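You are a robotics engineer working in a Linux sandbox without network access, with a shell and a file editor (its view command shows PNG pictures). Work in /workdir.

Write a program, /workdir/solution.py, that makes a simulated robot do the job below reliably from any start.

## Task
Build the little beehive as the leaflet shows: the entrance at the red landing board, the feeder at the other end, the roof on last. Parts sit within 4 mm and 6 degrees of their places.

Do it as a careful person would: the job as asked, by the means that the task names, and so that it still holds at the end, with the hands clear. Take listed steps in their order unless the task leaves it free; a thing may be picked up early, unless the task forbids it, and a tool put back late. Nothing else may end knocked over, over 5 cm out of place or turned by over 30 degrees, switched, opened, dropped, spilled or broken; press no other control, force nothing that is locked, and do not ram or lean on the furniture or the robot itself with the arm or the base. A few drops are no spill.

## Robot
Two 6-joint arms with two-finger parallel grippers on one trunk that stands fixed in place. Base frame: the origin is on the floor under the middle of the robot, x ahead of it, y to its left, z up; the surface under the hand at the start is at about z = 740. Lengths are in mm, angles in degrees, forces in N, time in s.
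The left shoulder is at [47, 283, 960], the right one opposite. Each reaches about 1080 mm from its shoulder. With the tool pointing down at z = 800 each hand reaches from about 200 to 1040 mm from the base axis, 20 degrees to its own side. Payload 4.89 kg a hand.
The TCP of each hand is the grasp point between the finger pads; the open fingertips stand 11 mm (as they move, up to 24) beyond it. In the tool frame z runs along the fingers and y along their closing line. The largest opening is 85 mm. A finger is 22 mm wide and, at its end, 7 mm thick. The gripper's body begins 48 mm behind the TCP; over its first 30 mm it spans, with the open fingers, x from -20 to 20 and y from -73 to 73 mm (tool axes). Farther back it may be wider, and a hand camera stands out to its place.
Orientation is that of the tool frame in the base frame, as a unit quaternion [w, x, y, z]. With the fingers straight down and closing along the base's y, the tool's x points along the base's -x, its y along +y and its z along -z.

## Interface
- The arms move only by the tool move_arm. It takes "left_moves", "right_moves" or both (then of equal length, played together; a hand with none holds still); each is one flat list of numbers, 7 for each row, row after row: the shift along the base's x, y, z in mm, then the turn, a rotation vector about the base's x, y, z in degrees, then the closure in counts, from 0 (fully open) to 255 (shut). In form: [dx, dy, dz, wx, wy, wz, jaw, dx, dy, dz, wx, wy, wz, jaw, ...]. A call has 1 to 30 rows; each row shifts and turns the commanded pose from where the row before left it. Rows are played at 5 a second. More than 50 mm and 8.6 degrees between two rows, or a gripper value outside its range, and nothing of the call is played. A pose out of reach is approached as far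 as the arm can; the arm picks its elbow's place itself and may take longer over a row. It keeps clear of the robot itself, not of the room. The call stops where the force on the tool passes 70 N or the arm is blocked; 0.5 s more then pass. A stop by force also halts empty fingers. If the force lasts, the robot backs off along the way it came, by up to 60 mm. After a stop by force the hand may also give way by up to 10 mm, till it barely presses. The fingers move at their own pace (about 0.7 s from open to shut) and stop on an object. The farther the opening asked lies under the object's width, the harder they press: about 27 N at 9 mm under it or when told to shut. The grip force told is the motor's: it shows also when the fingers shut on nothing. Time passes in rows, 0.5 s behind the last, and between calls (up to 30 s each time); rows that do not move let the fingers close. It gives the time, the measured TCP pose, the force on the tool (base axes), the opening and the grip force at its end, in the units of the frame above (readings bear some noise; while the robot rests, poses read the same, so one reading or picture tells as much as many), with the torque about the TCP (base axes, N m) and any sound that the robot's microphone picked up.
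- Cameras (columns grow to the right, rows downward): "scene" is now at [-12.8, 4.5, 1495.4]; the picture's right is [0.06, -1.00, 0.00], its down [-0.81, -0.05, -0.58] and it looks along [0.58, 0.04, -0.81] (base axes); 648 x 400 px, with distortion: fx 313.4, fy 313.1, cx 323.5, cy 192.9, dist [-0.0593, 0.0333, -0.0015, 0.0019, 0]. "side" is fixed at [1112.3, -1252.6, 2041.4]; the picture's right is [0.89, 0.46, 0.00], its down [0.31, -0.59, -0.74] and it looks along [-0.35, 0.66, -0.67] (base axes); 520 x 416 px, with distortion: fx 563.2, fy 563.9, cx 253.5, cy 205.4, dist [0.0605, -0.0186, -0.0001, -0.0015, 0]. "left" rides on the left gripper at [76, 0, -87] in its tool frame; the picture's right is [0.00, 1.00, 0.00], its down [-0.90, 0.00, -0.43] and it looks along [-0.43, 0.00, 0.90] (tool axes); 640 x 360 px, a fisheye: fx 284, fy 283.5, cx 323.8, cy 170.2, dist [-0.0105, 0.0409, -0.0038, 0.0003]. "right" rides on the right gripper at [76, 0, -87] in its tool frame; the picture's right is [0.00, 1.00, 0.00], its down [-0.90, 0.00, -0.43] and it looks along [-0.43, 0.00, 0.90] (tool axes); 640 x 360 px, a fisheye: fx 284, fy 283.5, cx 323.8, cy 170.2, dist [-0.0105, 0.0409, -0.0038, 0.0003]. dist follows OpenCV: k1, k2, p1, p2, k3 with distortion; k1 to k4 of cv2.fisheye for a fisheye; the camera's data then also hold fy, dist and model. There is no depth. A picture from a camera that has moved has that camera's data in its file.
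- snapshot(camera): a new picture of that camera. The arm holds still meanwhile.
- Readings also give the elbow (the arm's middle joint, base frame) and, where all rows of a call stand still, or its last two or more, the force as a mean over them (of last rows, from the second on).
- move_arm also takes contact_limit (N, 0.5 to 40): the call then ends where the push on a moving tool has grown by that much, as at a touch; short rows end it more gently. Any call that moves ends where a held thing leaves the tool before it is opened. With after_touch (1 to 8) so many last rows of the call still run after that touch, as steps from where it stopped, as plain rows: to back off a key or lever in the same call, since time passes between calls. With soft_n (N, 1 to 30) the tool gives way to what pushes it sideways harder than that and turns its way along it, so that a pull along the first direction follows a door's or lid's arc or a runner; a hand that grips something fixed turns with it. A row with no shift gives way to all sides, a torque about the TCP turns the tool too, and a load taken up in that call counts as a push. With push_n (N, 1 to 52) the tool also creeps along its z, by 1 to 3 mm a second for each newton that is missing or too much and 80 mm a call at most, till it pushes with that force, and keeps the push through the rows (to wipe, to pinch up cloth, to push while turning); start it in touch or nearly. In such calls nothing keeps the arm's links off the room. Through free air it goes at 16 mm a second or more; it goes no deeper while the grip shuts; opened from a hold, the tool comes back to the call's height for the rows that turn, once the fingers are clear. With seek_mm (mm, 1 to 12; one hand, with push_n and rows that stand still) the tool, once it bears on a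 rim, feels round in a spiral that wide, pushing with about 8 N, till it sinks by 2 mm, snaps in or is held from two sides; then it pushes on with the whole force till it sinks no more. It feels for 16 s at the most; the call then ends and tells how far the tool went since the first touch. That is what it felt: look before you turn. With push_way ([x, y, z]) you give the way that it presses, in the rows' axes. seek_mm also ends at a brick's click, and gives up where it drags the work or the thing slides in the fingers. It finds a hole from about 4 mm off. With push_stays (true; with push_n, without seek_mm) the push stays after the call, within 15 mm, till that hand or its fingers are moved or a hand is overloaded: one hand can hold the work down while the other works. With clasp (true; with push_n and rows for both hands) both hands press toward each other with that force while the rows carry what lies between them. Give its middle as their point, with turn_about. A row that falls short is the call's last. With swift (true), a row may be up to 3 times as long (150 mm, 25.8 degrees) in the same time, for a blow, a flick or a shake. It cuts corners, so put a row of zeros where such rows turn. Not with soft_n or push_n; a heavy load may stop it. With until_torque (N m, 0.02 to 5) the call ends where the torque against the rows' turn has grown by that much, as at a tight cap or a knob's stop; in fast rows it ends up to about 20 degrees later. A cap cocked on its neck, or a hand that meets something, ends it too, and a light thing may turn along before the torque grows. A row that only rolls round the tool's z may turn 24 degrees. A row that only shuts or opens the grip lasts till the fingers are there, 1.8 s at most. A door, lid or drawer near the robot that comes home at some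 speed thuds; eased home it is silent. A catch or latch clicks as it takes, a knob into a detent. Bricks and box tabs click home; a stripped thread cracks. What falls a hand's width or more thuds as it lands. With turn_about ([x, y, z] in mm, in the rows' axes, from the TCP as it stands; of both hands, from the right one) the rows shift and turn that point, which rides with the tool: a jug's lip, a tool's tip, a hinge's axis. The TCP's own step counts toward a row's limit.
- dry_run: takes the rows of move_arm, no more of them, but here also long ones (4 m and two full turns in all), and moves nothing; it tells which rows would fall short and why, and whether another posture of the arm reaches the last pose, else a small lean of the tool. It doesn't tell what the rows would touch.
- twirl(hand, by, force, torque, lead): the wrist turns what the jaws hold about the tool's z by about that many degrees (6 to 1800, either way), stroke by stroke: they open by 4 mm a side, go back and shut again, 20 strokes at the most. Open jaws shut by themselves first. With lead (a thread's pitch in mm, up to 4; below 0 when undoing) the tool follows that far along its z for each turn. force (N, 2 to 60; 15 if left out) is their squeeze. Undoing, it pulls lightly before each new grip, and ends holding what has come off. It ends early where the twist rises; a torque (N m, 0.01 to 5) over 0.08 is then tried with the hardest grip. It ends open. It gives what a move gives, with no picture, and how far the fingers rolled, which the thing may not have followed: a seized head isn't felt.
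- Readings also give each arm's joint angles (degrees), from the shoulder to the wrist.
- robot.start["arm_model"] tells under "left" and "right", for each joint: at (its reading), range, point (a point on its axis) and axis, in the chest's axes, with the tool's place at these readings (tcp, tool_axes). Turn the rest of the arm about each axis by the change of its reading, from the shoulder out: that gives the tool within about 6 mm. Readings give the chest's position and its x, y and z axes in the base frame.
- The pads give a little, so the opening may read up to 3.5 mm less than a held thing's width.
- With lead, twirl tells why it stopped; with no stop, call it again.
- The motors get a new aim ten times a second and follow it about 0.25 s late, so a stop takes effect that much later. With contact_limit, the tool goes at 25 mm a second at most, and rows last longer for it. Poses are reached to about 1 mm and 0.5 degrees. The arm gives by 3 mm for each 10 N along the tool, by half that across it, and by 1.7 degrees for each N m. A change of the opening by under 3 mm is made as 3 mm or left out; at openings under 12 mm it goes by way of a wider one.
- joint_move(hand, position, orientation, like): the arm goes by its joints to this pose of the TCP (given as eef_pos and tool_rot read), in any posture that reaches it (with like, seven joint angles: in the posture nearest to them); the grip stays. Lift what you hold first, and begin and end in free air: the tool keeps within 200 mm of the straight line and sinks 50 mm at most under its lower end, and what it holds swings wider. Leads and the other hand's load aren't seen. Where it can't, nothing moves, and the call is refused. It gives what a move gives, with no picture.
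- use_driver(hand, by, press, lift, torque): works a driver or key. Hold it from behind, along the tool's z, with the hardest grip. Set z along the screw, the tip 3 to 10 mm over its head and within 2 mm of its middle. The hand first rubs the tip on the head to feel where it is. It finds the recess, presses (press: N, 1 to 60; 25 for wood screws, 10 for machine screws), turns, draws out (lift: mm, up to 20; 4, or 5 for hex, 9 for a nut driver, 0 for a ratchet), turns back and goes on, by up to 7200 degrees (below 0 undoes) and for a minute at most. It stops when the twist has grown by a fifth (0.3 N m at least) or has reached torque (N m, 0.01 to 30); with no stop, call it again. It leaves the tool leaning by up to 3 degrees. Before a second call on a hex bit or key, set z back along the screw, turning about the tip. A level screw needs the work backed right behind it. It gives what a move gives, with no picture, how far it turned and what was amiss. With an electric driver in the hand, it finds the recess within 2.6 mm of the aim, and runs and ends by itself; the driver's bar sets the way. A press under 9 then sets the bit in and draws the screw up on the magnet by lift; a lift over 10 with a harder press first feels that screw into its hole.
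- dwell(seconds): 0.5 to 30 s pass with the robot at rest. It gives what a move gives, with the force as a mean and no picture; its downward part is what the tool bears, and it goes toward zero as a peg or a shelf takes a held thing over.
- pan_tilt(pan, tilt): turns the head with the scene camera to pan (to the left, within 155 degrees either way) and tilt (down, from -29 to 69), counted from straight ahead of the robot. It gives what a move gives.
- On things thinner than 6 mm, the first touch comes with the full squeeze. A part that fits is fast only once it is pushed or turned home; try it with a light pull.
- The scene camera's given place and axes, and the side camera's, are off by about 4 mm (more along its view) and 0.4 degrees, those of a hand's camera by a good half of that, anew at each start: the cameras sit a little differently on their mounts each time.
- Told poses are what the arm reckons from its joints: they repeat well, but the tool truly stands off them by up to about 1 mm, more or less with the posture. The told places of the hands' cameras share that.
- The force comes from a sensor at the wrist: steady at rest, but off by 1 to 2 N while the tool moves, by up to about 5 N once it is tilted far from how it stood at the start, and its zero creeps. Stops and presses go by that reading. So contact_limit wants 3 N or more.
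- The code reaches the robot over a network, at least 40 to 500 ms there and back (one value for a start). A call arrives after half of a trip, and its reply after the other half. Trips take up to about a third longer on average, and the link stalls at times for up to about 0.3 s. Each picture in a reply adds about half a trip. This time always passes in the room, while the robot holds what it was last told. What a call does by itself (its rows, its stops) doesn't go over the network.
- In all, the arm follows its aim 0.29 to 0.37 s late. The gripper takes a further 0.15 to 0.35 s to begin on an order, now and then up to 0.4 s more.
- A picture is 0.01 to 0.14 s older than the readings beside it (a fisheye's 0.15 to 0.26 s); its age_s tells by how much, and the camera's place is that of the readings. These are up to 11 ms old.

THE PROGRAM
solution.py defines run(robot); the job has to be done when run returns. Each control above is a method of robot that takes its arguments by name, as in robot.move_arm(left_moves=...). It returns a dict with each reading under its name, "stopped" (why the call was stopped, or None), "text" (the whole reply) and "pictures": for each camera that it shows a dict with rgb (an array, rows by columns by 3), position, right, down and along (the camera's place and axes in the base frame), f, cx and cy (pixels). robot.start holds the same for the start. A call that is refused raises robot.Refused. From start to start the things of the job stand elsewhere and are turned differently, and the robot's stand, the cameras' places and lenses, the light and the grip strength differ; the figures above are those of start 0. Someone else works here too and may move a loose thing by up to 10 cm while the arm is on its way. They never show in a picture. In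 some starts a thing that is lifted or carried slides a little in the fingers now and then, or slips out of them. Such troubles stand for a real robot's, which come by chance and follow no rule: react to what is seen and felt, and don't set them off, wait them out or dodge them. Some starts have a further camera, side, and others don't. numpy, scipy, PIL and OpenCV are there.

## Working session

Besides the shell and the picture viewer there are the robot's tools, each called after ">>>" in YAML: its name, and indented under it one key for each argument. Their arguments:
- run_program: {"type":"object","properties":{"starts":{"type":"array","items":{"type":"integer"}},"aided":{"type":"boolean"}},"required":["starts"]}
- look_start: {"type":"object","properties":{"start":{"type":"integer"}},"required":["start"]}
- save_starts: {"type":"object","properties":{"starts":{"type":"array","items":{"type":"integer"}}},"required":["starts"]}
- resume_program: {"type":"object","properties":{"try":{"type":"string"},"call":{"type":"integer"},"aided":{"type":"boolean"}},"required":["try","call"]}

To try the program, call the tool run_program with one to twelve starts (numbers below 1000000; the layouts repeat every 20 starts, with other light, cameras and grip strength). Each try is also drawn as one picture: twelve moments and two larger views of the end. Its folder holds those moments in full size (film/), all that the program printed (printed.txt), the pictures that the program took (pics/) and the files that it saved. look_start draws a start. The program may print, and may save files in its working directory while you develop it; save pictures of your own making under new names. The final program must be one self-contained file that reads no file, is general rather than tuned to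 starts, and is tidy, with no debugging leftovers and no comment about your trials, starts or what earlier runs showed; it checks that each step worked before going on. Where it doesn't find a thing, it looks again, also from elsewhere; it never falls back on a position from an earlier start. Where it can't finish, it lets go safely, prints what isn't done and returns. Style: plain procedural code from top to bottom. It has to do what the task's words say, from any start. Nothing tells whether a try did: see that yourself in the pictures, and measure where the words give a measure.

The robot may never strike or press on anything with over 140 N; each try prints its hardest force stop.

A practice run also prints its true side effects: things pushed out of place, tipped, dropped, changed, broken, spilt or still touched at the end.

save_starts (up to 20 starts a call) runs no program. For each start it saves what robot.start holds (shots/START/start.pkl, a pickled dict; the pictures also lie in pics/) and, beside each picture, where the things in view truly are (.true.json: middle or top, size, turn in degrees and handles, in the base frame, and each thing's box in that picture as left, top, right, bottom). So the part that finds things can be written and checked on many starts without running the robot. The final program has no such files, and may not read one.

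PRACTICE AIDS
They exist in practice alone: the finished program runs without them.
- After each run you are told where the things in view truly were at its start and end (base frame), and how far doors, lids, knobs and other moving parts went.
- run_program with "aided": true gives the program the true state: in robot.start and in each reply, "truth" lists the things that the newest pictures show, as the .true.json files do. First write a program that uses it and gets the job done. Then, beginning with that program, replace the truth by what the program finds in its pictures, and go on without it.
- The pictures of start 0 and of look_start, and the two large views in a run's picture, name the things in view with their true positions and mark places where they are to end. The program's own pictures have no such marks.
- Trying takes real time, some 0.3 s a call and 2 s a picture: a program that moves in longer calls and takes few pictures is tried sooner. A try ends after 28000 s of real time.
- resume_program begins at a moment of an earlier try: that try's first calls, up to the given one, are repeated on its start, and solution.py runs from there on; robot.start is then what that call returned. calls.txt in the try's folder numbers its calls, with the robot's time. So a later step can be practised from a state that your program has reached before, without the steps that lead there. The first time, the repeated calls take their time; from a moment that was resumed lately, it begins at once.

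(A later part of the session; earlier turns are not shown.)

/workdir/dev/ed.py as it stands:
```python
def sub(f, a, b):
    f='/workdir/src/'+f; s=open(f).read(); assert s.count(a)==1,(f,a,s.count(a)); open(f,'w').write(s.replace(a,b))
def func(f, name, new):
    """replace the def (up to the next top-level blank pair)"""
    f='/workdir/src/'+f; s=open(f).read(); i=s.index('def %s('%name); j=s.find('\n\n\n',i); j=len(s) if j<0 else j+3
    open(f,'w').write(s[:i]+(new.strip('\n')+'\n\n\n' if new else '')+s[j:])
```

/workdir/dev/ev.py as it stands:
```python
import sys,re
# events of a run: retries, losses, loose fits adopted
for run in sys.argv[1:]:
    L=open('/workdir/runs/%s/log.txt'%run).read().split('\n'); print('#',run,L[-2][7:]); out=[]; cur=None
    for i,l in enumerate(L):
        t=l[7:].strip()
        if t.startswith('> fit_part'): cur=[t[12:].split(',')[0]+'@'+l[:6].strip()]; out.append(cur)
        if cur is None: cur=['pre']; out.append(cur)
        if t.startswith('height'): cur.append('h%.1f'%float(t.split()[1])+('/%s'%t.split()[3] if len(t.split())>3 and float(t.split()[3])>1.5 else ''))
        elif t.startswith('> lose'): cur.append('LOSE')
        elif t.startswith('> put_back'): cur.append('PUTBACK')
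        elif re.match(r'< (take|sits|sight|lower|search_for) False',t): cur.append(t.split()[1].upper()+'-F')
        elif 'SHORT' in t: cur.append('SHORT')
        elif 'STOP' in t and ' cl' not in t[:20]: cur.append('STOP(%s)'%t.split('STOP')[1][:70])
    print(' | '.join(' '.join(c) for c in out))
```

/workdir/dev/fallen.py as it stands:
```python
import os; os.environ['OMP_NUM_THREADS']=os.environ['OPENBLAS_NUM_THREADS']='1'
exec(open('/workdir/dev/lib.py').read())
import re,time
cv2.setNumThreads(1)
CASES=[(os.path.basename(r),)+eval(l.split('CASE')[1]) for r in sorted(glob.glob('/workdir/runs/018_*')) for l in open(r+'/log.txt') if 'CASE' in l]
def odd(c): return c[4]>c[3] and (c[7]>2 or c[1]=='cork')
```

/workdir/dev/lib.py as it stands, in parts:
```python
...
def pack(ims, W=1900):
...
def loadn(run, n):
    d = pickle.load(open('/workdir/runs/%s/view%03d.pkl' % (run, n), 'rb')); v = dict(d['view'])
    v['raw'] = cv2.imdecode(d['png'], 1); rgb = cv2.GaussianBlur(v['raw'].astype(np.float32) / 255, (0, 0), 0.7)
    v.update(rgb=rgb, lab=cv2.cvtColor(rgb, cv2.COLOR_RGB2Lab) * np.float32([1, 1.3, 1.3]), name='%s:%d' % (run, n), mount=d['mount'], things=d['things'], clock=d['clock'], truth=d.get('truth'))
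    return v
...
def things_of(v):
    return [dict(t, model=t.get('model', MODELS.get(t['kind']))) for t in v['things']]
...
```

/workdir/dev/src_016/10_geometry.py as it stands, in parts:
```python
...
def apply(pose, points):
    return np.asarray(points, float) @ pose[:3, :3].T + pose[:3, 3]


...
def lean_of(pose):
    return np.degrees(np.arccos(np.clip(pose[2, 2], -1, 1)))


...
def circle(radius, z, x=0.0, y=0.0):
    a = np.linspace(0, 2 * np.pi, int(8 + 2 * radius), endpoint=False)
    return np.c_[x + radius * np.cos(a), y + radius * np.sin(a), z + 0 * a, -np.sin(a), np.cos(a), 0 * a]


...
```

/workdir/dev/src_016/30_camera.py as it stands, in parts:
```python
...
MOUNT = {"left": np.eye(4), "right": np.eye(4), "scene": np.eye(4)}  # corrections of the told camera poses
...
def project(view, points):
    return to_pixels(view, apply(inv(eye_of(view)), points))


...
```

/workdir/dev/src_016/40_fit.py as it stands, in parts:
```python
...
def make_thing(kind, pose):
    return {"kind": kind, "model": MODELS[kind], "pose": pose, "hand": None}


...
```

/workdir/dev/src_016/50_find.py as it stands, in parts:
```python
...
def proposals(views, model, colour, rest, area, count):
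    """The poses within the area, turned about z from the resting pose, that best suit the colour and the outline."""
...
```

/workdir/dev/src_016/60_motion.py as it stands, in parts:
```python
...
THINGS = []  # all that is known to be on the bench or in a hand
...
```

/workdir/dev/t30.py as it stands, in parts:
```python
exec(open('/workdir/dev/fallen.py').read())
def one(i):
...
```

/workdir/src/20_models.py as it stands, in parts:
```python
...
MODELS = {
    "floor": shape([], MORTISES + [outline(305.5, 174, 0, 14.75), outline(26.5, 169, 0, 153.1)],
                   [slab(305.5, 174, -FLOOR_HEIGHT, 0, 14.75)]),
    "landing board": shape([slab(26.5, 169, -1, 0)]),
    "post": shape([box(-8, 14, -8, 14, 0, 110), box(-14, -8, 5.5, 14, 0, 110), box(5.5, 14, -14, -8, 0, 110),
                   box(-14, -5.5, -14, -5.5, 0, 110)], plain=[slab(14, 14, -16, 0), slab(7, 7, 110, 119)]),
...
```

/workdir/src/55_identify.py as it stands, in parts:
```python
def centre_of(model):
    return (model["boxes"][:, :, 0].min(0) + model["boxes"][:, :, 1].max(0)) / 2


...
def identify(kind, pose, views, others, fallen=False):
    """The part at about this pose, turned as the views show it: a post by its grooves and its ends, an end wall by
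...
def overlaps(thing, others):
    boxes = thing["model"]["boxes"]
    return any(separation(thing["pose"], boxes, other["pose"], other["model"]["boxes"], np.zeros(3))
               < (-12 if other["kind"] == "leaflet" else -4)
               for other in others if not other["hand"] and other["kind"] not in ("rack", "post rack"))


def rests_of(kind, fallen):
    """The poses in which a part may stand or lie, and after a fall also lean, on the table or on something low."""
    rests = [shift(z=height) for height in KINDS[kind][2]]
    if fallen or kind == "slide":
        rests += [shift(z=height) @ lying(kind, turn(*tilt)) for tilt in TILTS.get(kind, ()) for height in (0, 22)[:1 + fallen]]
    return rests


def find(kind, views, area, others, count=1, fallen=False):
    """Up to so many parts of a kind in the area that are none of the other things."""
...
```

View /workdir/v/a.png

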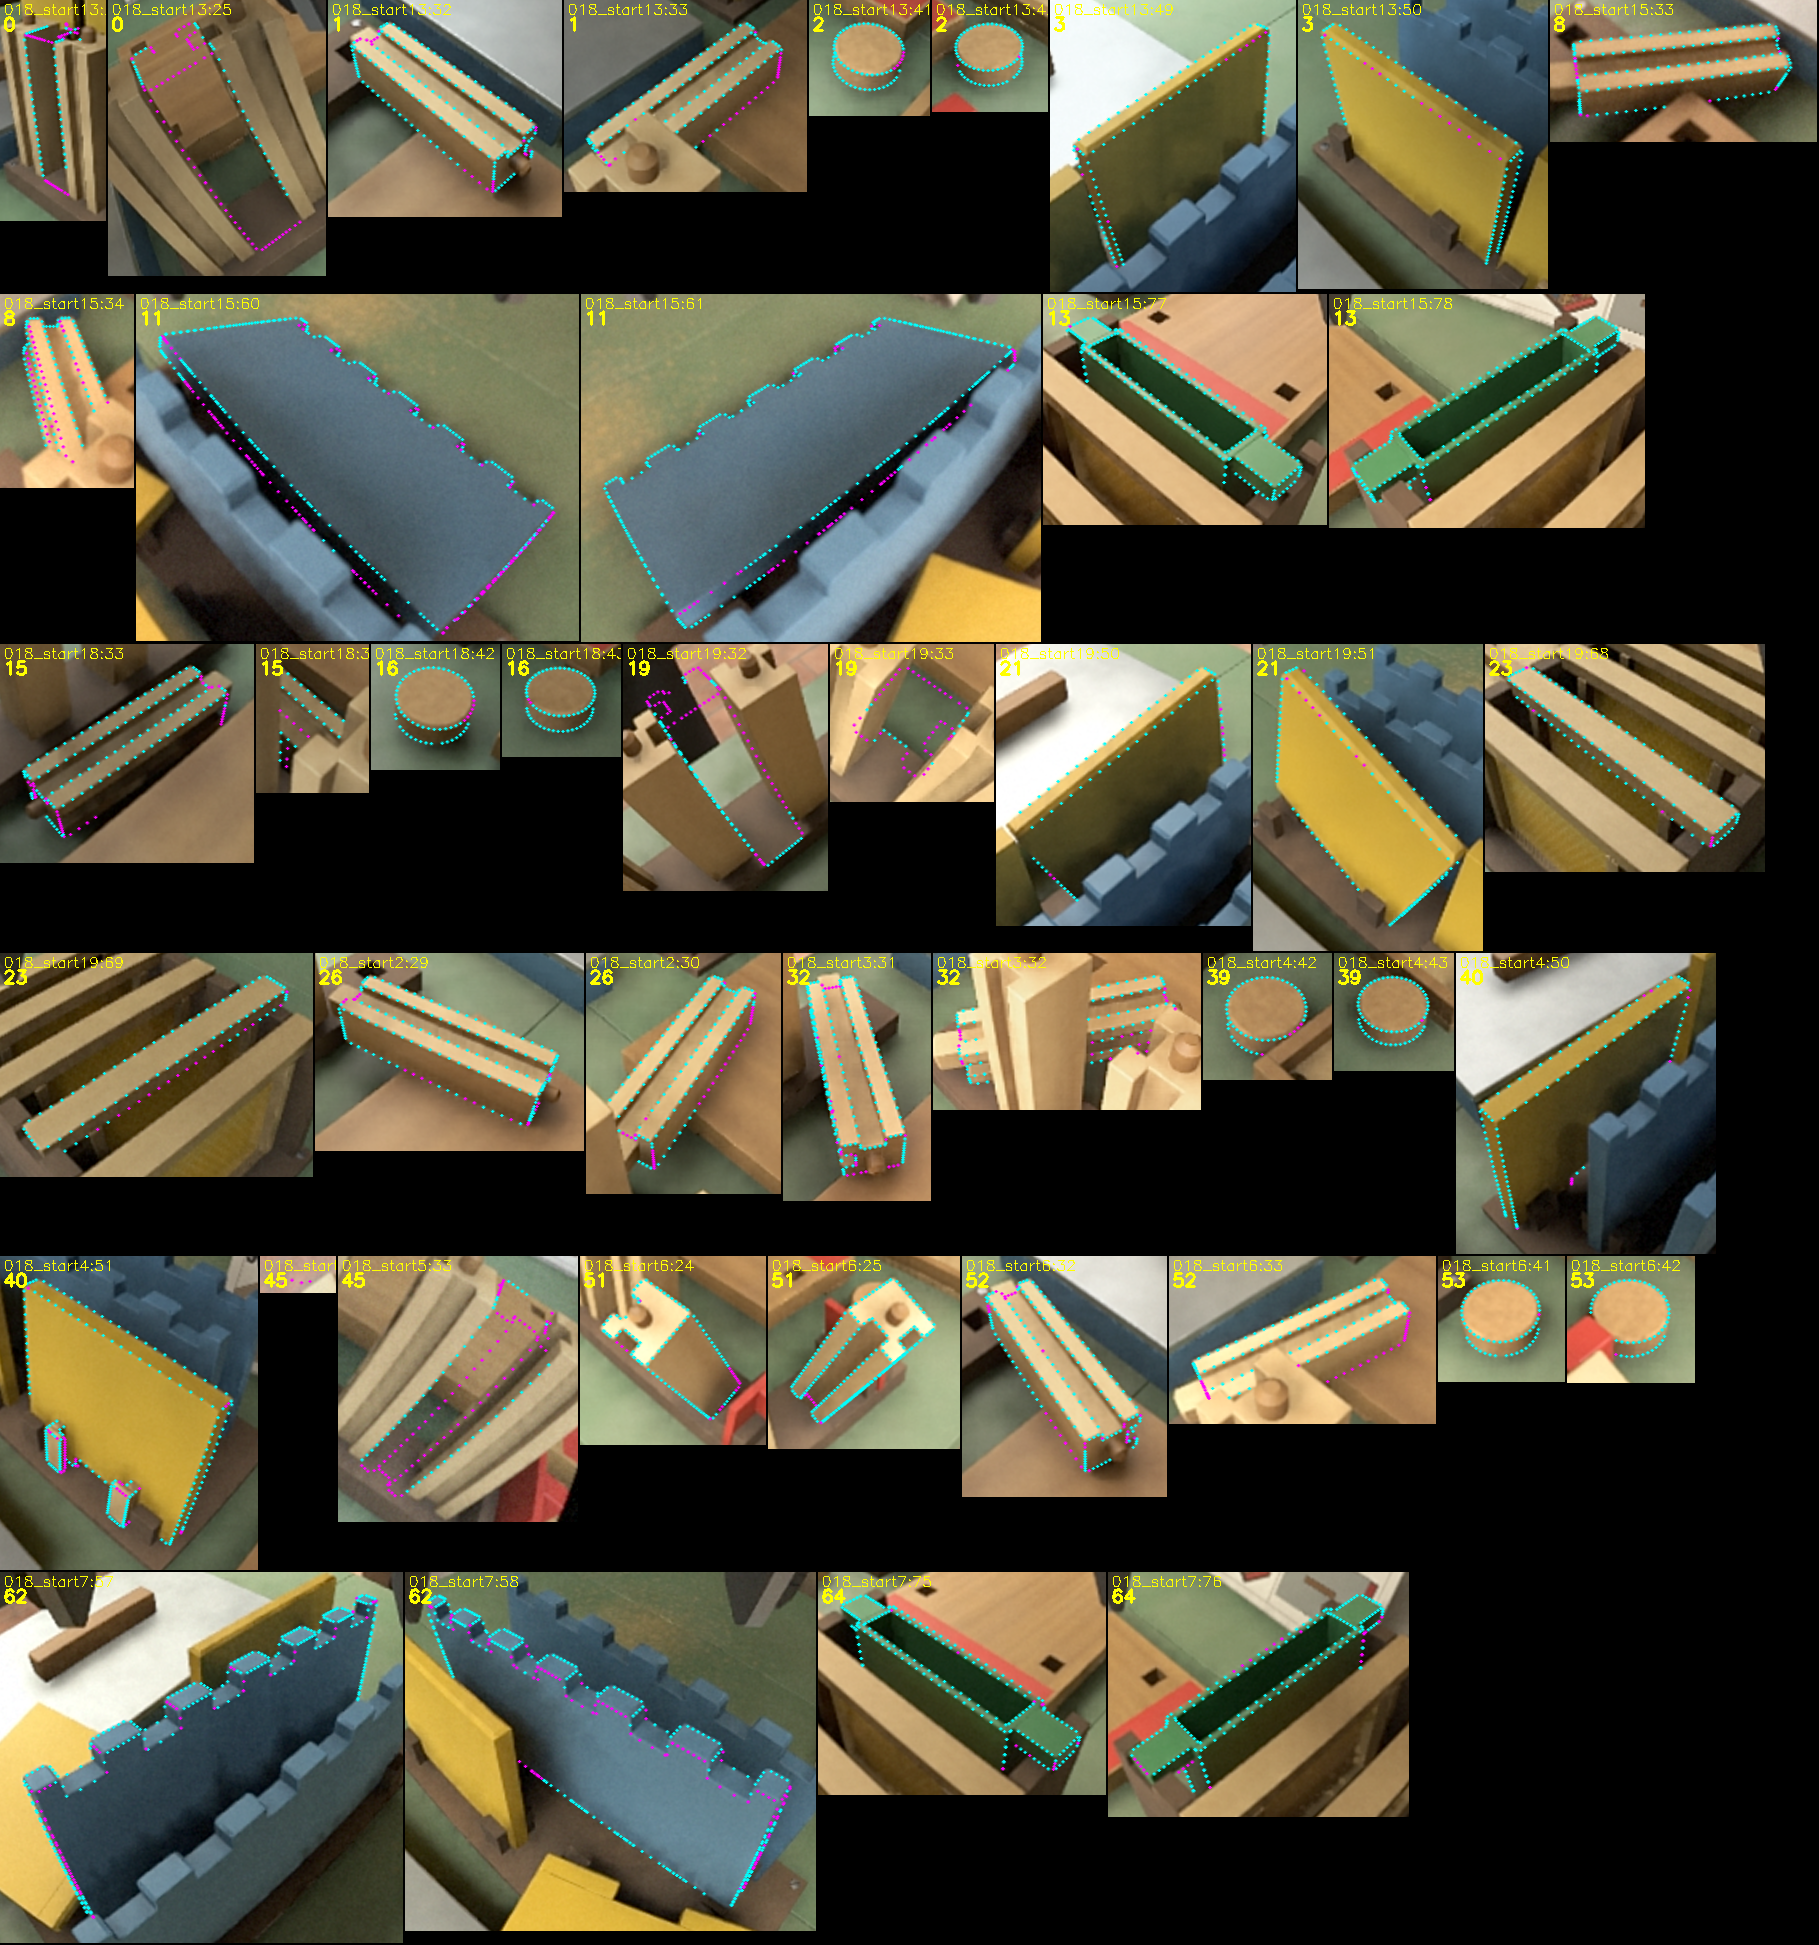

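```bash
cd /workdir; cat > dev/t31.py <<'EOF'
exec(open('/workdir/dev/fallen.py').read())
ims=[]
for i in [int(a) for a in sys.argv[1:]]:
    c=CASES[i]; print(i,c)
    for n in list(range(c[2],c[3]))+[c[3]]:
        v=loadn(c[0],n); im=(255*(v['raw'][::-1,::-1,::-1]/255.)**.8).astype(np.uint8).copy(); MOUNT.update(v['mount'])
        p=project(v,np.array(c[5])); cv2.circle(im,(int(639-p[0]),int(359-p[1])),25,(255,255,0),1); cv2.putText(im,str(i),(3,30),0,.6,(0,255,255),2)
        ims.append(cv2.resize(im[:,60:580],None,fx=.9,fy=.9,interpolation=cv2.INTER_AREA))
cv2.imwrite('/workdir/v/a.png',pack(ims,1900))
EOF
python dev/t31.py 9 20 33 60 0 19 45
```

```text
9 ('018_start15', 'cork', 39, 42, 46, [499.4, -160.9, 749.4], 0, -1, [499.5, -160.5, 739.2])
20 ('018_start19', 'cork', 38, 41, 45, [339.6, -151.2, 749.9], 0, -1, [339.6, -151.1, 739.6])
33 ('018_start3', 'cork', 37, 40, 43, [233.9, -159.1, 748.9], 0, -1, [234.5, -158.8, 738.6])
60 ('018_start7', 'cork', 38, 41, 44, [344.9, -252.6, 748.5], 0, -1, [344.8, -252.7, 738.8])
0 ('018_start13', 'post', 21, 24, 27, [220.0, 90.0, 764.0], -119.0, 75, [271.1, 55.9, 757.3])
19 ('018_start19', 'post', 29, 32, 36, [394.0, 137.0, 814.0], -88.0, 23, [369.3, 130.3, 757.7])
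45 ('018_start5', 'post', 29, 32, 36, [305.0, 149.0, 760.0], 180.0, 102, [370.1, 130.2, 757.3])
```

View /workdir/v/a.png

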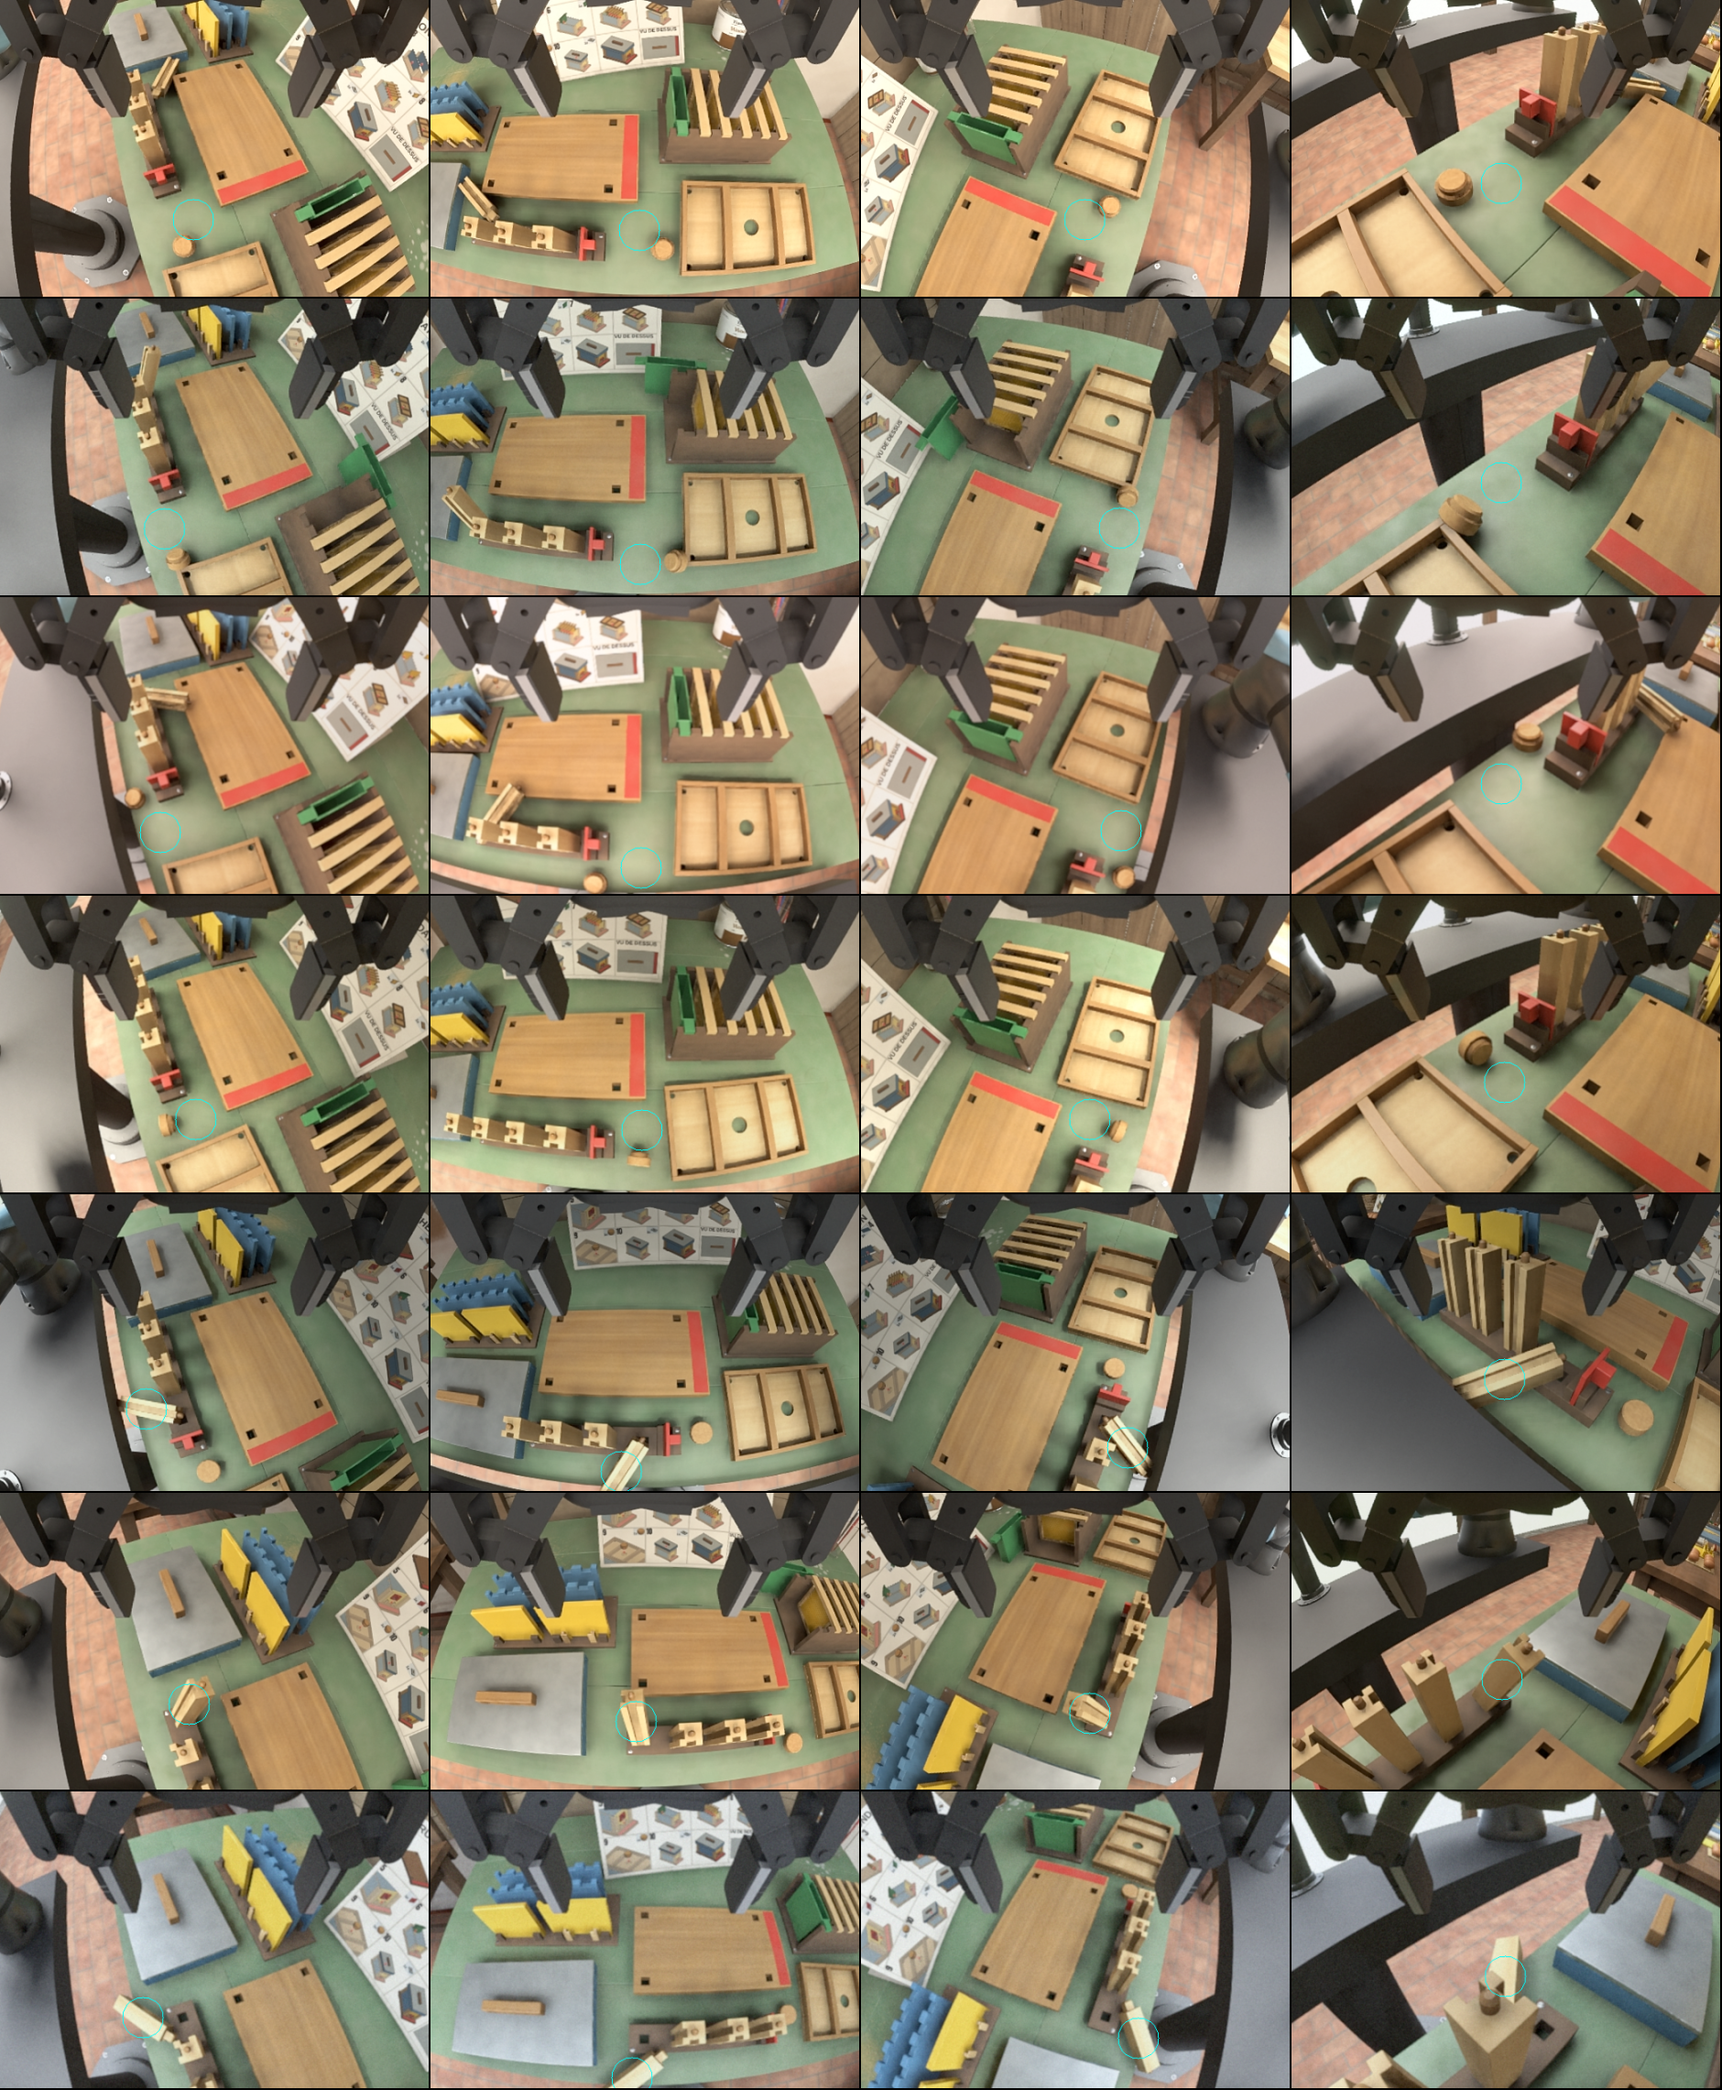

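```bash
cd /workdir; cat > dev/t32.py <<'EOF'
exec(open('/workdir/dev/fallen.py').read())
for i in [int(a) for a in sys.argv[1:]]:
    c=CASES[i]; hv=[loadn(c[0],n) for n in range(c[2],c[3])]; MOUNT.update(hv[0]['mount']); THINGS[:]=things_of(hv[0])
    table=[t for t in THINGS if t['kind']=='table'][0]['pose'][2,3]; x,y=c[8][:2]; area=((x-200,x+200),(y-200,y+200),table); print(i,c[5:8])
    for rest in rests_of('post',True):
        P=proposals(hv,MODELS['post'],'wood',rest,area,12)
        d=[np.linalg.norm(apply(p,centre_of(MODELS['post']))-c[5]) for s,p in P]; k=np.argmin(d); s,p=P[k]
        t=identify('post',p,hv,THINGS,True) if d[k]<35 else None
        print('  rest lean %.0f z %.0f'%(lean_of(rest),rest[2,3]),'rank',k,'d %.0f s %.2f'%(d[k],s),'ovl',overlaps(make_thing('post',p),THINGS),[int(overlaps(make_thing('post',q),THINGS)) for _,q in P[:k]], t and ('m %.2f off %s lean %.0f ovl %s'%(t['match'],np.round(apply(t['pose'],centre_of(t['model']))-c[5]),lean_of(t['pose']),overlaps(t,THINGS))))
EOF
python dev/t32.py 0 19 45
```

```text
0 ([220.0, 90.0, 764.0], -119.0, 75)
  rest lean 0 z 18 rank 9 d 70 s 0.12 ovl False [1, 1, 1, 0, 0, 1, 1, 1, 1] None
  rest lean 25 z 17 rank 8 d 48 s 0.10 ovl False [1, 1, 1, 1, 1, 1, 1, 1] None
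  rest lean 25 z 39 rank 5 d 81 s 0.11 ovl True [1, 1, 0, 0, 0] None
  rest lean 78 z 14 rank 2 d 1 s 0.20 ovl False [1, 1] m 0.53 off [ 0. -1. -1.] lean 75 ovl True
  rest lean 78 z 36 rank 7 d 34 s 0.11 ovl False [1, 0, 0, 0, 0, 0, 1] m 0.17 off [ 24. -10.  25.] lean 82 ovl False
  rest lean 90 z 14 rank 11 d 14 s 0.15 ovl False [1, 1, 1, 1, 1, 1, 0, 1, 0, 0, 1] m 0.52 off [-0. -0. -2.] lean 75 ovl True
  rest lean 90 z 36 rank 7 d 18 s 0.16 ovl False [0, 0, 1, 0, 0, 0, 0] m 0.41 off [ 9. -6.  3.] lean 76 ovl False
  rest lean 102 z 37 rank 3 d 9 s 0.19 ovl False [1, 1, 1] m 0.53 off [ 0. -1. -1.] lean 75 ovl True
  rest lean 102 z 59 rank 11 d 39 s 0.10 ovl False [0, 1, 0, 0, 1, 0, 0, 0, 0, 0, 1] None
19 ([394.0, 137.0, 814.0], -88.0, 23)
  rest lean 0 z 18 rank 3 d 22 s 0.25 ovl False [1, 1, 1] m 0.31 off [18.  5. -4.] lean 2 ovl False
  rest lean 25 z 17 rank 10 d 40 s 0.09 ovl False [1, 1, 1, 1, 1, 1, 1, 1, 0, 1] None
  rest lean 25 z 39 rank 7 d 43 s 0.10 ovl False [1, 1, 0, 0, 0, 0, 0] None
  rest lean 78 z 14 rank 8 d 52 s 0.13 ovl False [1, 1, 1, 1, 1, 1, 1, 1] None
  rest lean 78 z 36 rank 5 d 30 s 0.12 ovl False [1, 1, 0, 0, 0] m 0.23 off [ -2.  -5. -29.] lean 98 ovl False
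  rest lean 90 z 14 rank 11 d 61 s 0.11 ovl False [1, 1, 1, 1, 1, 1, 0, 0, 1, 0, 1] None
  rest lean 90 z 36 rank 8 d 41 s 0.11 ovl False [1, 0, 1, 1, 0, 1, 0, 0] None
  rest lean 102 z 37 rank 4 d 48 s 0.18 ovl True [1, 1, 1, 1] None
  rest lean 102 z 59 rank 1 d 55 s 0.16 ovl True [1] None
45 ([305.0, 149.0, 760.0], 180.0, 102)
  rest lean 0 z 18 rank 0 d 112 s 0.32 ovl True [] None
  rest lean 25 z 17 rank 11 d 83 s 0.07 ovl True [1, 1, 1, 1, 1, 1, 1, 1, 1, 1, 1] None
  rest lean 25 z 39 rank 0 d 106 s 0.15 ovl True [] None
  rest lean 78 z 14 rank 3 d 8 s 0.15 ovl False [1, 1, 1] m 0.41 off [ 0. -0.  1.] lean 102 ovl True
  rest lean 78 z 36 rank 9 d 27 s 0.09 ovl False [0, 1, 0, 1, 1, 0, 0, 0, 0] m 0.21 off [-1. -7. 14.] lean 80 ovl False
  rest lean 90 z 14 rank 3 d 7 s 0.18 ovl False [1, 1, 1] m 0.34 off [-3. -2. -5.] lean 100 ovl True
  rest lean 90 z 36 rank 6 d 16 s 0.12 ovl False [1, 0, 0, 0, 1, 1] m 0.31 off [ 4. -4.  6.] lean 89 ovl False
  rest lean 102 z 37 rank 2 d 6 s 0.18 ovl False [1, 1] m 0.44 off [ 0. -0.  1.] lean 102 ovl True
  rest lean 102 z 59 rank 10 d 154 s 0.08 ovl False [1, 0, 0, 1, 0, 0, 0, 0, 0, 0] None
```

```bash
cd /workdir; python - <<'EOF'
exec(open('dev/ed.py').read())
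sub('55_identify.py','''               < (-12 if other["kind"] == "leaflet" else -4)''','''               < (-12 if other["kind"] in ("leaflet", "table") else -4)''')
EOF
cat > dev/t33.py <<'EOF'
exec(open('/workdir/dev/fallen.py').read())
def one(i):
    c=CASES[i]; hv=[loadn(c[0],n) for n in range(c[2],c[3])]; vs=[loadn(c[0],n) for n in range(c[3],c[4])]; MOUNT.update(hv[0]['mount']); THINGS[:]=things_of(hv[0])
    table=[t for t in THINGS if t['kind']=='table'][0]['pose'][2,3]; x,y=c[8][:2]
    def d(p): return '[m%.2f off %.0f lean %.0f]'%(p['match'],np.linalg.norm(apply(p['pose'],centre_of(p['model']))-c[5]),lean_of(p['pose']))
    s='%d %s tilt %s n%d: '%(i,c[1],c[7],len(vs))
    s+=''.join(d(p) for p in find(c[1],hv,((x-200,x+200),(y-200,y+200),table),THINGS,3,True)); x,y=c[5][:2]; area=((x-100,x+100),(y-100,y+100),table)
    s+=' close '+''.join(d(p) for p in find(c[1],vs,area,THINGS,2,True))
    s+=' both '+''.join(d(p) for p in find(c[1],vs+hv,area,THINGS,2,True))
    return s
if __name__=='__main__':
    from multiprocessing import Pool
    ids=[int(a) for a in sys.argv[1:]] or [i for i,c in enumerate(CASES) if odd(c)]
    for s in Pool().map(one,ids,1): print(s)
EOF
time python dev/t33.py
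```

```text
0 post tilt 75 n3: [m0.53 off 1 lean 75][m0.43 off 132 lean 3][m0.41 off 114 lean 94] close [m0.49 off 0 lean 74] both [m0.49 off 0 lean 75][m0.26 off 88 lean 1]
1 post tilt 84 n4: [m0.56 off 3 lean 84][m0.52 off 179 lean 101][m0.45 off 183 lean 75] close [m0.50 off 1 lean 84] both [m0.51 off 2 lean 84]
2 cork tilt -1 n3: [m0.66 off 42 lean 7] close [m0.59 off 41 lean 1] both [m0.60 off 41 lean 1]
3 plain wall tilt 5 n4: [m0.55 off 5 lean 2] close [m0.52 off 3 lean 5] both [m0.55 off 3 lean 5]
8 post tilt 97 n4: [m0.50 off 3 lean 95][m0.42 off 186 lean 2][m0.30 off 79 lean 74] close [m0.51 off 0 lean 97] both [m0.49 off 0 lean 97]
9 cork tilt -1 n4: [m0.55 off 49 lean 1] close [m0.52 off 49 lean 1] both [m0.53 off 49 lean 1]
10 plain wall tilt 87 n4: [m0.30 off 20 lean 30] close  both 
11 side wall tilt 111 n3: [m0.45 off 2 lean 111] close [m0.41 off 1 lean 112] both [m0.42 off 1 lean 112]
13 feeder tilt 3 n4: [m0.68 off 2 lean 3] close [m0.66 off 1 lean 3] both [m0.66 off 1 lean 3]
15 post tilt 90 n4: [m0.55 off 2 lean 90][m0.36 off 68 lean 83] close [m0.38 off 1 lean 90] both [m0.50 off 1 lean 90][m0.27 off 26 lean 89]
16 cork tilt -1 n4: [m0.62 off 37 lean 3][m0.28 off 181 lean 3] close [m0.54 off 37 lean 1] both [m0.54 off 37 lean 1]
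17 entrance wall tilt 74 n4:  close  both 
19 post tilt 23 n4: [m0.43 off 188 lean 91][m0.41 off 156 lean 3][m0.40 off 178 lean 93] close [m0.39 off 13 lean 23][m0.25 off 113 lean 98] both [m0.28 off 99 lean 0]
20 cork tilt -1 n4:  close  both 
21 plain wall tilt 14 n4: [m0.62 off 2 lean 14] close  both 
23 frame tilt 4 n4: [m0.68 off 4 lean 4] close [m0.59 off 1 lean 3] both [m0.60 off 1 lean 3]
26 post tilt 90 n3: [m0.62 off 0 lean 89] close [m0.54 off 0 lean 90][m0.29 off 117 lean 2] both [m0.55 off 0 lean 90][m0.32 off 112 lean 1]
27 entrance wall tilt 87 n3:  close  both 
32 post tilt 87 n4: [m0.71 off 1 lean 87][m0.44 off 123 lean 2][m0.34 off 73 lean 4] close [m0.57 off 1 lean 87] both [m0.61 off 1 lean 87][m0.27 off 74 lean 0]
33 cork tilt -1 n3: [m0.50 off 80 lean 3] close [m0.43 off 80 lean 4] both [m0.47 off 80 lean 6]
34 entrance wall tilt 93 n4:  close  both 
39 cork tilt -1 n3: [m0.61 off 17 lean 2] close [m0.61 off 17 lean 1] both [m0.62 off 17 lean 1]
40 entrance wall tilt 5 n4: [m0.60 off 2 lean 5] close [m0.56 off 1 lean 5] both [m0.61 off 1 lean 5]
45 post tilt 102 n4: [m0.44 off 1 lean 102][m0.37 off 184 lean 2][m0.32 off 166 lean 87] close [m0.52 off 1 lean 101] both [m0.48 off 1 lean 101]
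46 cork tilt -1 n3: [m0.47 off 33 lean 3] close [m0.49 off 33 lean 2] both [m0.47 off 33 lean 2]
51 post tilt 25 n3: [m0.58 off 1 lean 25][m0.41 off 152 lean 3][m0.41 off 180 lean 91] close [m0.29 off 92 lean 0][m0.28 off 147 lean 95] both [m0.28 off 94 lean 0]
52 post tilt 85 n4: [m0.61 off 2 lean 85][m0.42 off 212 lean 91][m0.32 off 115 lean 3] close [m0.51 off 0 lean 85] both [m0.52 off 0 lean 85][m0.29 off 113 lean 1]
53 cork tilt -1 n3: [m0.62 off 16 lean 5] close [m0.62 off 16 lean 1] both [m0.62 off 16 lean 1]
54 entrance wall tilt 86 n4:  close  both 
60 cork tilt -1 n3:  close [m0.27 off 54 lean 9] both [m0.26 off 54 lean 7]
61 entrance wall tilt 86 n3:  close  both 
62 side wall tilt 8 n4: [m0.63 off 1 lean 8] close [m0.27 off 5 lean 10] both [m0.27 off 6 lean 4]
64 feeder tilt 4 n4: [m0.57 off 0 lean 4] close [m0.42 off 1 lean 4] both [m0.42 off 1 lean 4]
real	5m14.658s
user	10m0.289s
sys	0m15.692s
```

```bash
cd /workdir; cat dev/sl.py; for r in runs/01[0-6]_*; do python dev/ev.py $(basename $r) 2>/dev/null | tr '|' '\n' | grep LOSE | cut -c1-100 | sed "s|^|$(basename $r) |"; done | head -70; ls -d runs/0* | cut -c6-8 | uniq -c | tr '\n' ' '
```

```text
import sys,re,numpy as np
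# first sight after each take: true offset against the pose assumed from the grip
for run in sys.argv[1:]:
    L=open('/workdir/runs/%s/log.txt'%run).read().split('\n'); first=False; out=[]
    for l in L:
        if '< take True' in l: first=True
        if 'TRUE' in l and first:
            first=False
            m=re.search(r'LOOK (\d+) (\w)\w+ TRUE (.*) off \[(.*)\] yaw (\S+) tilt (\S+)',l); off=np.array(eval(m[4]))
            if np.linalg.norm(off)>2 or float(m[6])>2: out.append('%s%s %s %s y%s t%s'%(m[2],m[1],m[3],off.tolist(),m[5],m[6]))
    print(run,' | '.join(out))
011_start14  feeder@580.2 h5.5 h5.4 h5.6 h5.7 h5.7 h5.7 h5.4 h5.7 h6.0 h5.7 h6.1 h6.1 LOWER-F PUTBACK h5.7 h5.8 
011_start3  crown board@722.9 SHORT LOSE TAKE-F STOP( row 1 (right hand): the force on the tool passed its limi
011_start9  cork@820.2 h2.1 h2.6 h2.2 h11.2 h10.2 h10.2 h10.1 h10.0 h10.2 h6.9 h7.0 h6.8 LOWER-F PUTBACK LOSE S
013_start13  side wall@323.2 STOP( row 5 (left hand): the held thing left the tool; the commanded pose i) SIGHT-
013_start13  roof@945.1 STOP( row 16 (left hand): the held thing left the tool; the commanded pose ) SIGHT-F LOW
013_start15  side wall@287.1 STOP( row 5 (left hand): the held thing left the tool; the commanded pose i) SIGHT-
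013_start15  crown board@1041.8 h12.4 h14.7 h14.8 h13.4 h13.1 h13.4 h16.1 h12.3 h14.6 SHORT SHORT h10.9 SHORT SH
013_start16  feeder@481.4 STOP( row 1 (right hand): the held thing left the tool; the commanded pose ) SIGHT-F L
013_start16  frame@707.3 STOP( row 6 (right hand): the held thing left the tool; the commanded pose ) SIGHT-F LO
013_start16  crown board@774.9 STOP( row 3 (right hand): the held thing left the tool; the commanded pose ) SIGH
013_start23  cork@826.8 LOSE TAKE-F LOSE TAKE-F LOSE TAKE-F LOSE TAKE-F LOSE TAKE-F LOSE TAKE-F
013_start27  side wall@391.2 h44.4 h47.1 h46.5 h47.1 h46.7 h46.9 h46.5 h46.7 h46.5 h46.1 h45.9 h45.8 LOWER-F PUT
013_start27  cork@1178.2 LOSE TAKE-F h1.1 
013_start29  slide@725.2 h33.5 h33.6 h33.7 h33.8 h33.8 h34.0 h33.9 h34.0 h34.3 h34.2 h34.6 h34.4 LOWER-F PUTBACK
013_start31  roof@959.5 STOP( row 17 (left hand): the held thing left the tool; the commanded pose ) SIGHT-F LOW
016_start42  feeder@627.0 STOP( row 7 (right hand): the held thing left the tool; the commanded pose ) LOWER-F L
016_start49  cork@1019.6 LOSE TAKE-F h4.6 h1.3 
016_start51  crown board@977.6 STOP( row 4 (right hand): the held thing left the tool; the commanded pose ) LOWE
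016_start51  roof@1177.9 STOP( row 6 (left hand): the held thing left the tool; the commanded pose i) LOWER-F LO
016_start53  roof@901.4 LOSE TAKE-F h20.5 h0.1
      1 002       1 003       1 004       1 005       1 006       3 007       7 008       1 009       4 010      12 011       1 012      12 013       1 014       1 015      12 016       6 017      10 018 
```

```bash
cd /workdir; python dev/sl.py $(cd runs; ls -d 011_* 013_* 016_*) | awk 'NF>1' | cut -c1-330
```

```text
013_start13 l50 notched side wall [-0.6, 0.4, 2.3] y179.8 t0 | r92 crown board [-0.5, -0.5, -44.2] y179.9 t0
013_start15 l20 grooved post [0.3, 0.8, -4.0] y0.2 t1 | l53 plain end wall [0.1, -0.2, 2.3] y179.5 t0 | r61 entrance wall [-2.2, -0.8, 1.9] y0.5 t0 | r90 comb frame [0.1, 0.0, -3.0] y-90.2 t0
013_start16 r57 syrup feeder [-0.7, -0.5, 3.0] y90.2 t0 | r100 crown board [-0.0, -0.5, -43.3] y-179.7 t0 | l106 crown board [0.0, 0.3, -53.1] y-179.8 t0
013_start17 r86 crown board [-1.6, -0.7, -45.2] y-179.6 t0 | l92 crown board [-0.5, -0.6, -52.0] y0.2 t0
013_start18 r61 comb frame [0.2, 0.9, 2.0] y89.9 t1 | r73 comb frame [-0.1, 0.4, -2.6] y-90.3 t0 | r81 crown board [0.0, -0.2, -7.0] y-179.9 t1 | r84 crown board [-0.7, -1.0, -43.9] y90.2 t0 | l90 crown board [1.1, 0.1, -52.8] y-179.6 t0
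013_start20 r53 entrance slide [0.4, 1.1, -0.7] y0.1 t4 | r57 syrup feeder [2.0, -0.3, -1.3] y89.9 t0 | r84 crown board [-1.0, -0.0, -44.1] y179.7 t0 | l90 crown board [-0.3, -0.2, -53.2] y-0.2 t0
013_start22 l21 grooved post [-0.1, -0.1, -2.8] y0.0 t1 | r83 crown board [0.3, -0.0, -4.7] y-179.5 t1 | r86 crown board [1.4, -0.5, -43.8] y89.7 t0 | l92 crown board [-0.2, -1.2, -52.4] y0.2 t0
013_start23 r57 syrup feeder [-0.8, -0.0, -6.3] y90.3 t0
013_start27 l39 notched side wall [0.2, -0.7, 2.4] y179.8 t1 | l42 notched side wall [0.5, -1.2, -14.1] y179.8 t1 | l62 plain end wall [0.8, -0.3, 1.9] y-179.8 t0 | r78 comb frame [-0.3, -0.2, 2.0] y-89.9 t0 | r105 crown board [-1.4, -1.0, -44.2] y-90.1 t0 | l111 crown board [0.3, -0.6, -52.1] y180.0 t0
013_start29 r81 entrance slide [0.5, 2.4, -6.2] y0.9 t2
013_start31 l44 plain end wall [-0.8, 0.3, 2.6] y180.0 t0 | l50 entrance slide [-0.4, 2.5, -0.8] y0.1 t3 | r80 crown board [0.3, 0.3, 2.1] y-180.0 t0 | r87 crown board [0.8, 1.0, -39.0] y-179.6 t2
013_start34 r64 entrance slide [0.1, 1.2, -0.4] y-0.2 t3 | r95 crown board [0.0, 0.1, -43.9] y179.4 t0 | l101 crown board [0.2, 0.6, -53.3] y179.8 t0
016_start41 r73 entrance slide [0.2, 1.9, -0.6] y0.2 t1 | r113 crown board [-0.4, 0.2, -52.3] y90.2 t0 | l120 crown board [-0.8, 0.9, -71.3] y-179.5 t0
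016_start42 l21 grooved post [0.7, -0.0, 2.0] y0.7 t1 | l26 grooved post [-0.4, 0.4, -18.7] y0.1 t0 | l31 grooved post [-0.3, 0.7, 1.9] y-0.1 t0 | l45 notched side wall [0.7, 0.8, 2.1] y-179.7 t1 | l50 notched side wall [-0.1, 1.4, 1.5] y-179.7 t0 | l55 plain end wall [-0.7, 0.1, 2.5] y-179.7 t0 | r72 comb frame [-109.4, -1.1, -
016_start43 r108 crown board [0.0, -1.0, -51.9] y89.9 t0 | l115 crown board [-0.4, -0.7, -70.8] y-179.5 t0
016_start44 r87 comb frame [-0.2, 0.7, -7.4] y-90.0 t0 | r102 crown board [-0.1, 0.4, -53.3] y-90.2 t0 | l109 crown board [0.0, 0.1, -71.6] y0.4 t0
016_start45 r102 crown board [0.4, -0.5, -51.8] y-0.3 t0 | l109 crown board [0.7, -0.3, -71.3] y179.8 t0
016_start46 r102 crown board [-0.6, 0.5, -51.8] y179.7 t0 | l109 crown board [-0.2, -0.1, -71.4] y0.6 t0
016_start47 l44 notched side wall [0.6, -0.9, 2.1] y-179.8 t1 | l49 notched side wall [-0.0, -0.4, 2.1] y179.8 t0 | l54 plain end wall [0.2, -0.4, 3.3] y-179.7 t0 | r71 syrup feeder [-0.8, 0.4, -2.3] y90.3 t0 | r76 comb frame [-1.0, 0.7, 2.4] y90.2 t1 | r86 comb frame [0.3, 0.2, -3.0] y-90.1 t0 | r91 comb frame [0.1, 0.1, 2.0] y
016_start48 r102 crown board [-0.0, 0.0, -52.9] y-89.7 t0 | l109 crown board [0.1, 0.7, -70.6] y0.6 t0
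016_start49 r119 crown board [-0.5, 0.0, -52.0] y-179.5 t0 | l126 crown board [-0.6, 0.4, -70.7] y0.3 t0
016_start51 l36 grooved post [-0.2, 0.9, -2.6] y0.1 t1 | r98 comb frame [0.5, 0.2, -4.6] y-90.2 t0 | r108 crown board [0.2, -6.9, -118.6] y179.7 t0 | r121 crown board [1.1, 0.1, -7.9] y-179.8 t1 | r126 crown board [1.2, -1.5, -53.5] y-89.9 t0 | l133 crown board [1.3, 0.5, -70.4] y179.8 t0 | l148 crown board [1.3, -0.3, -69.7] y1
016_start53 r102 crown board [-0.3, -1.0, -52.7] y89.8 t0 | l115 crown board [-0.2, 0.6, -71.5] y-179.7 t0
016_start55 r77 comb frame [0.4, -0.1, 2.0] y90.0 t1 | r102 crown board [-1.1, -1.3, -51.7] y179.9 t0 | l109 crown board [-0.3, -0.2, -70.7] y-0.4 t0
```

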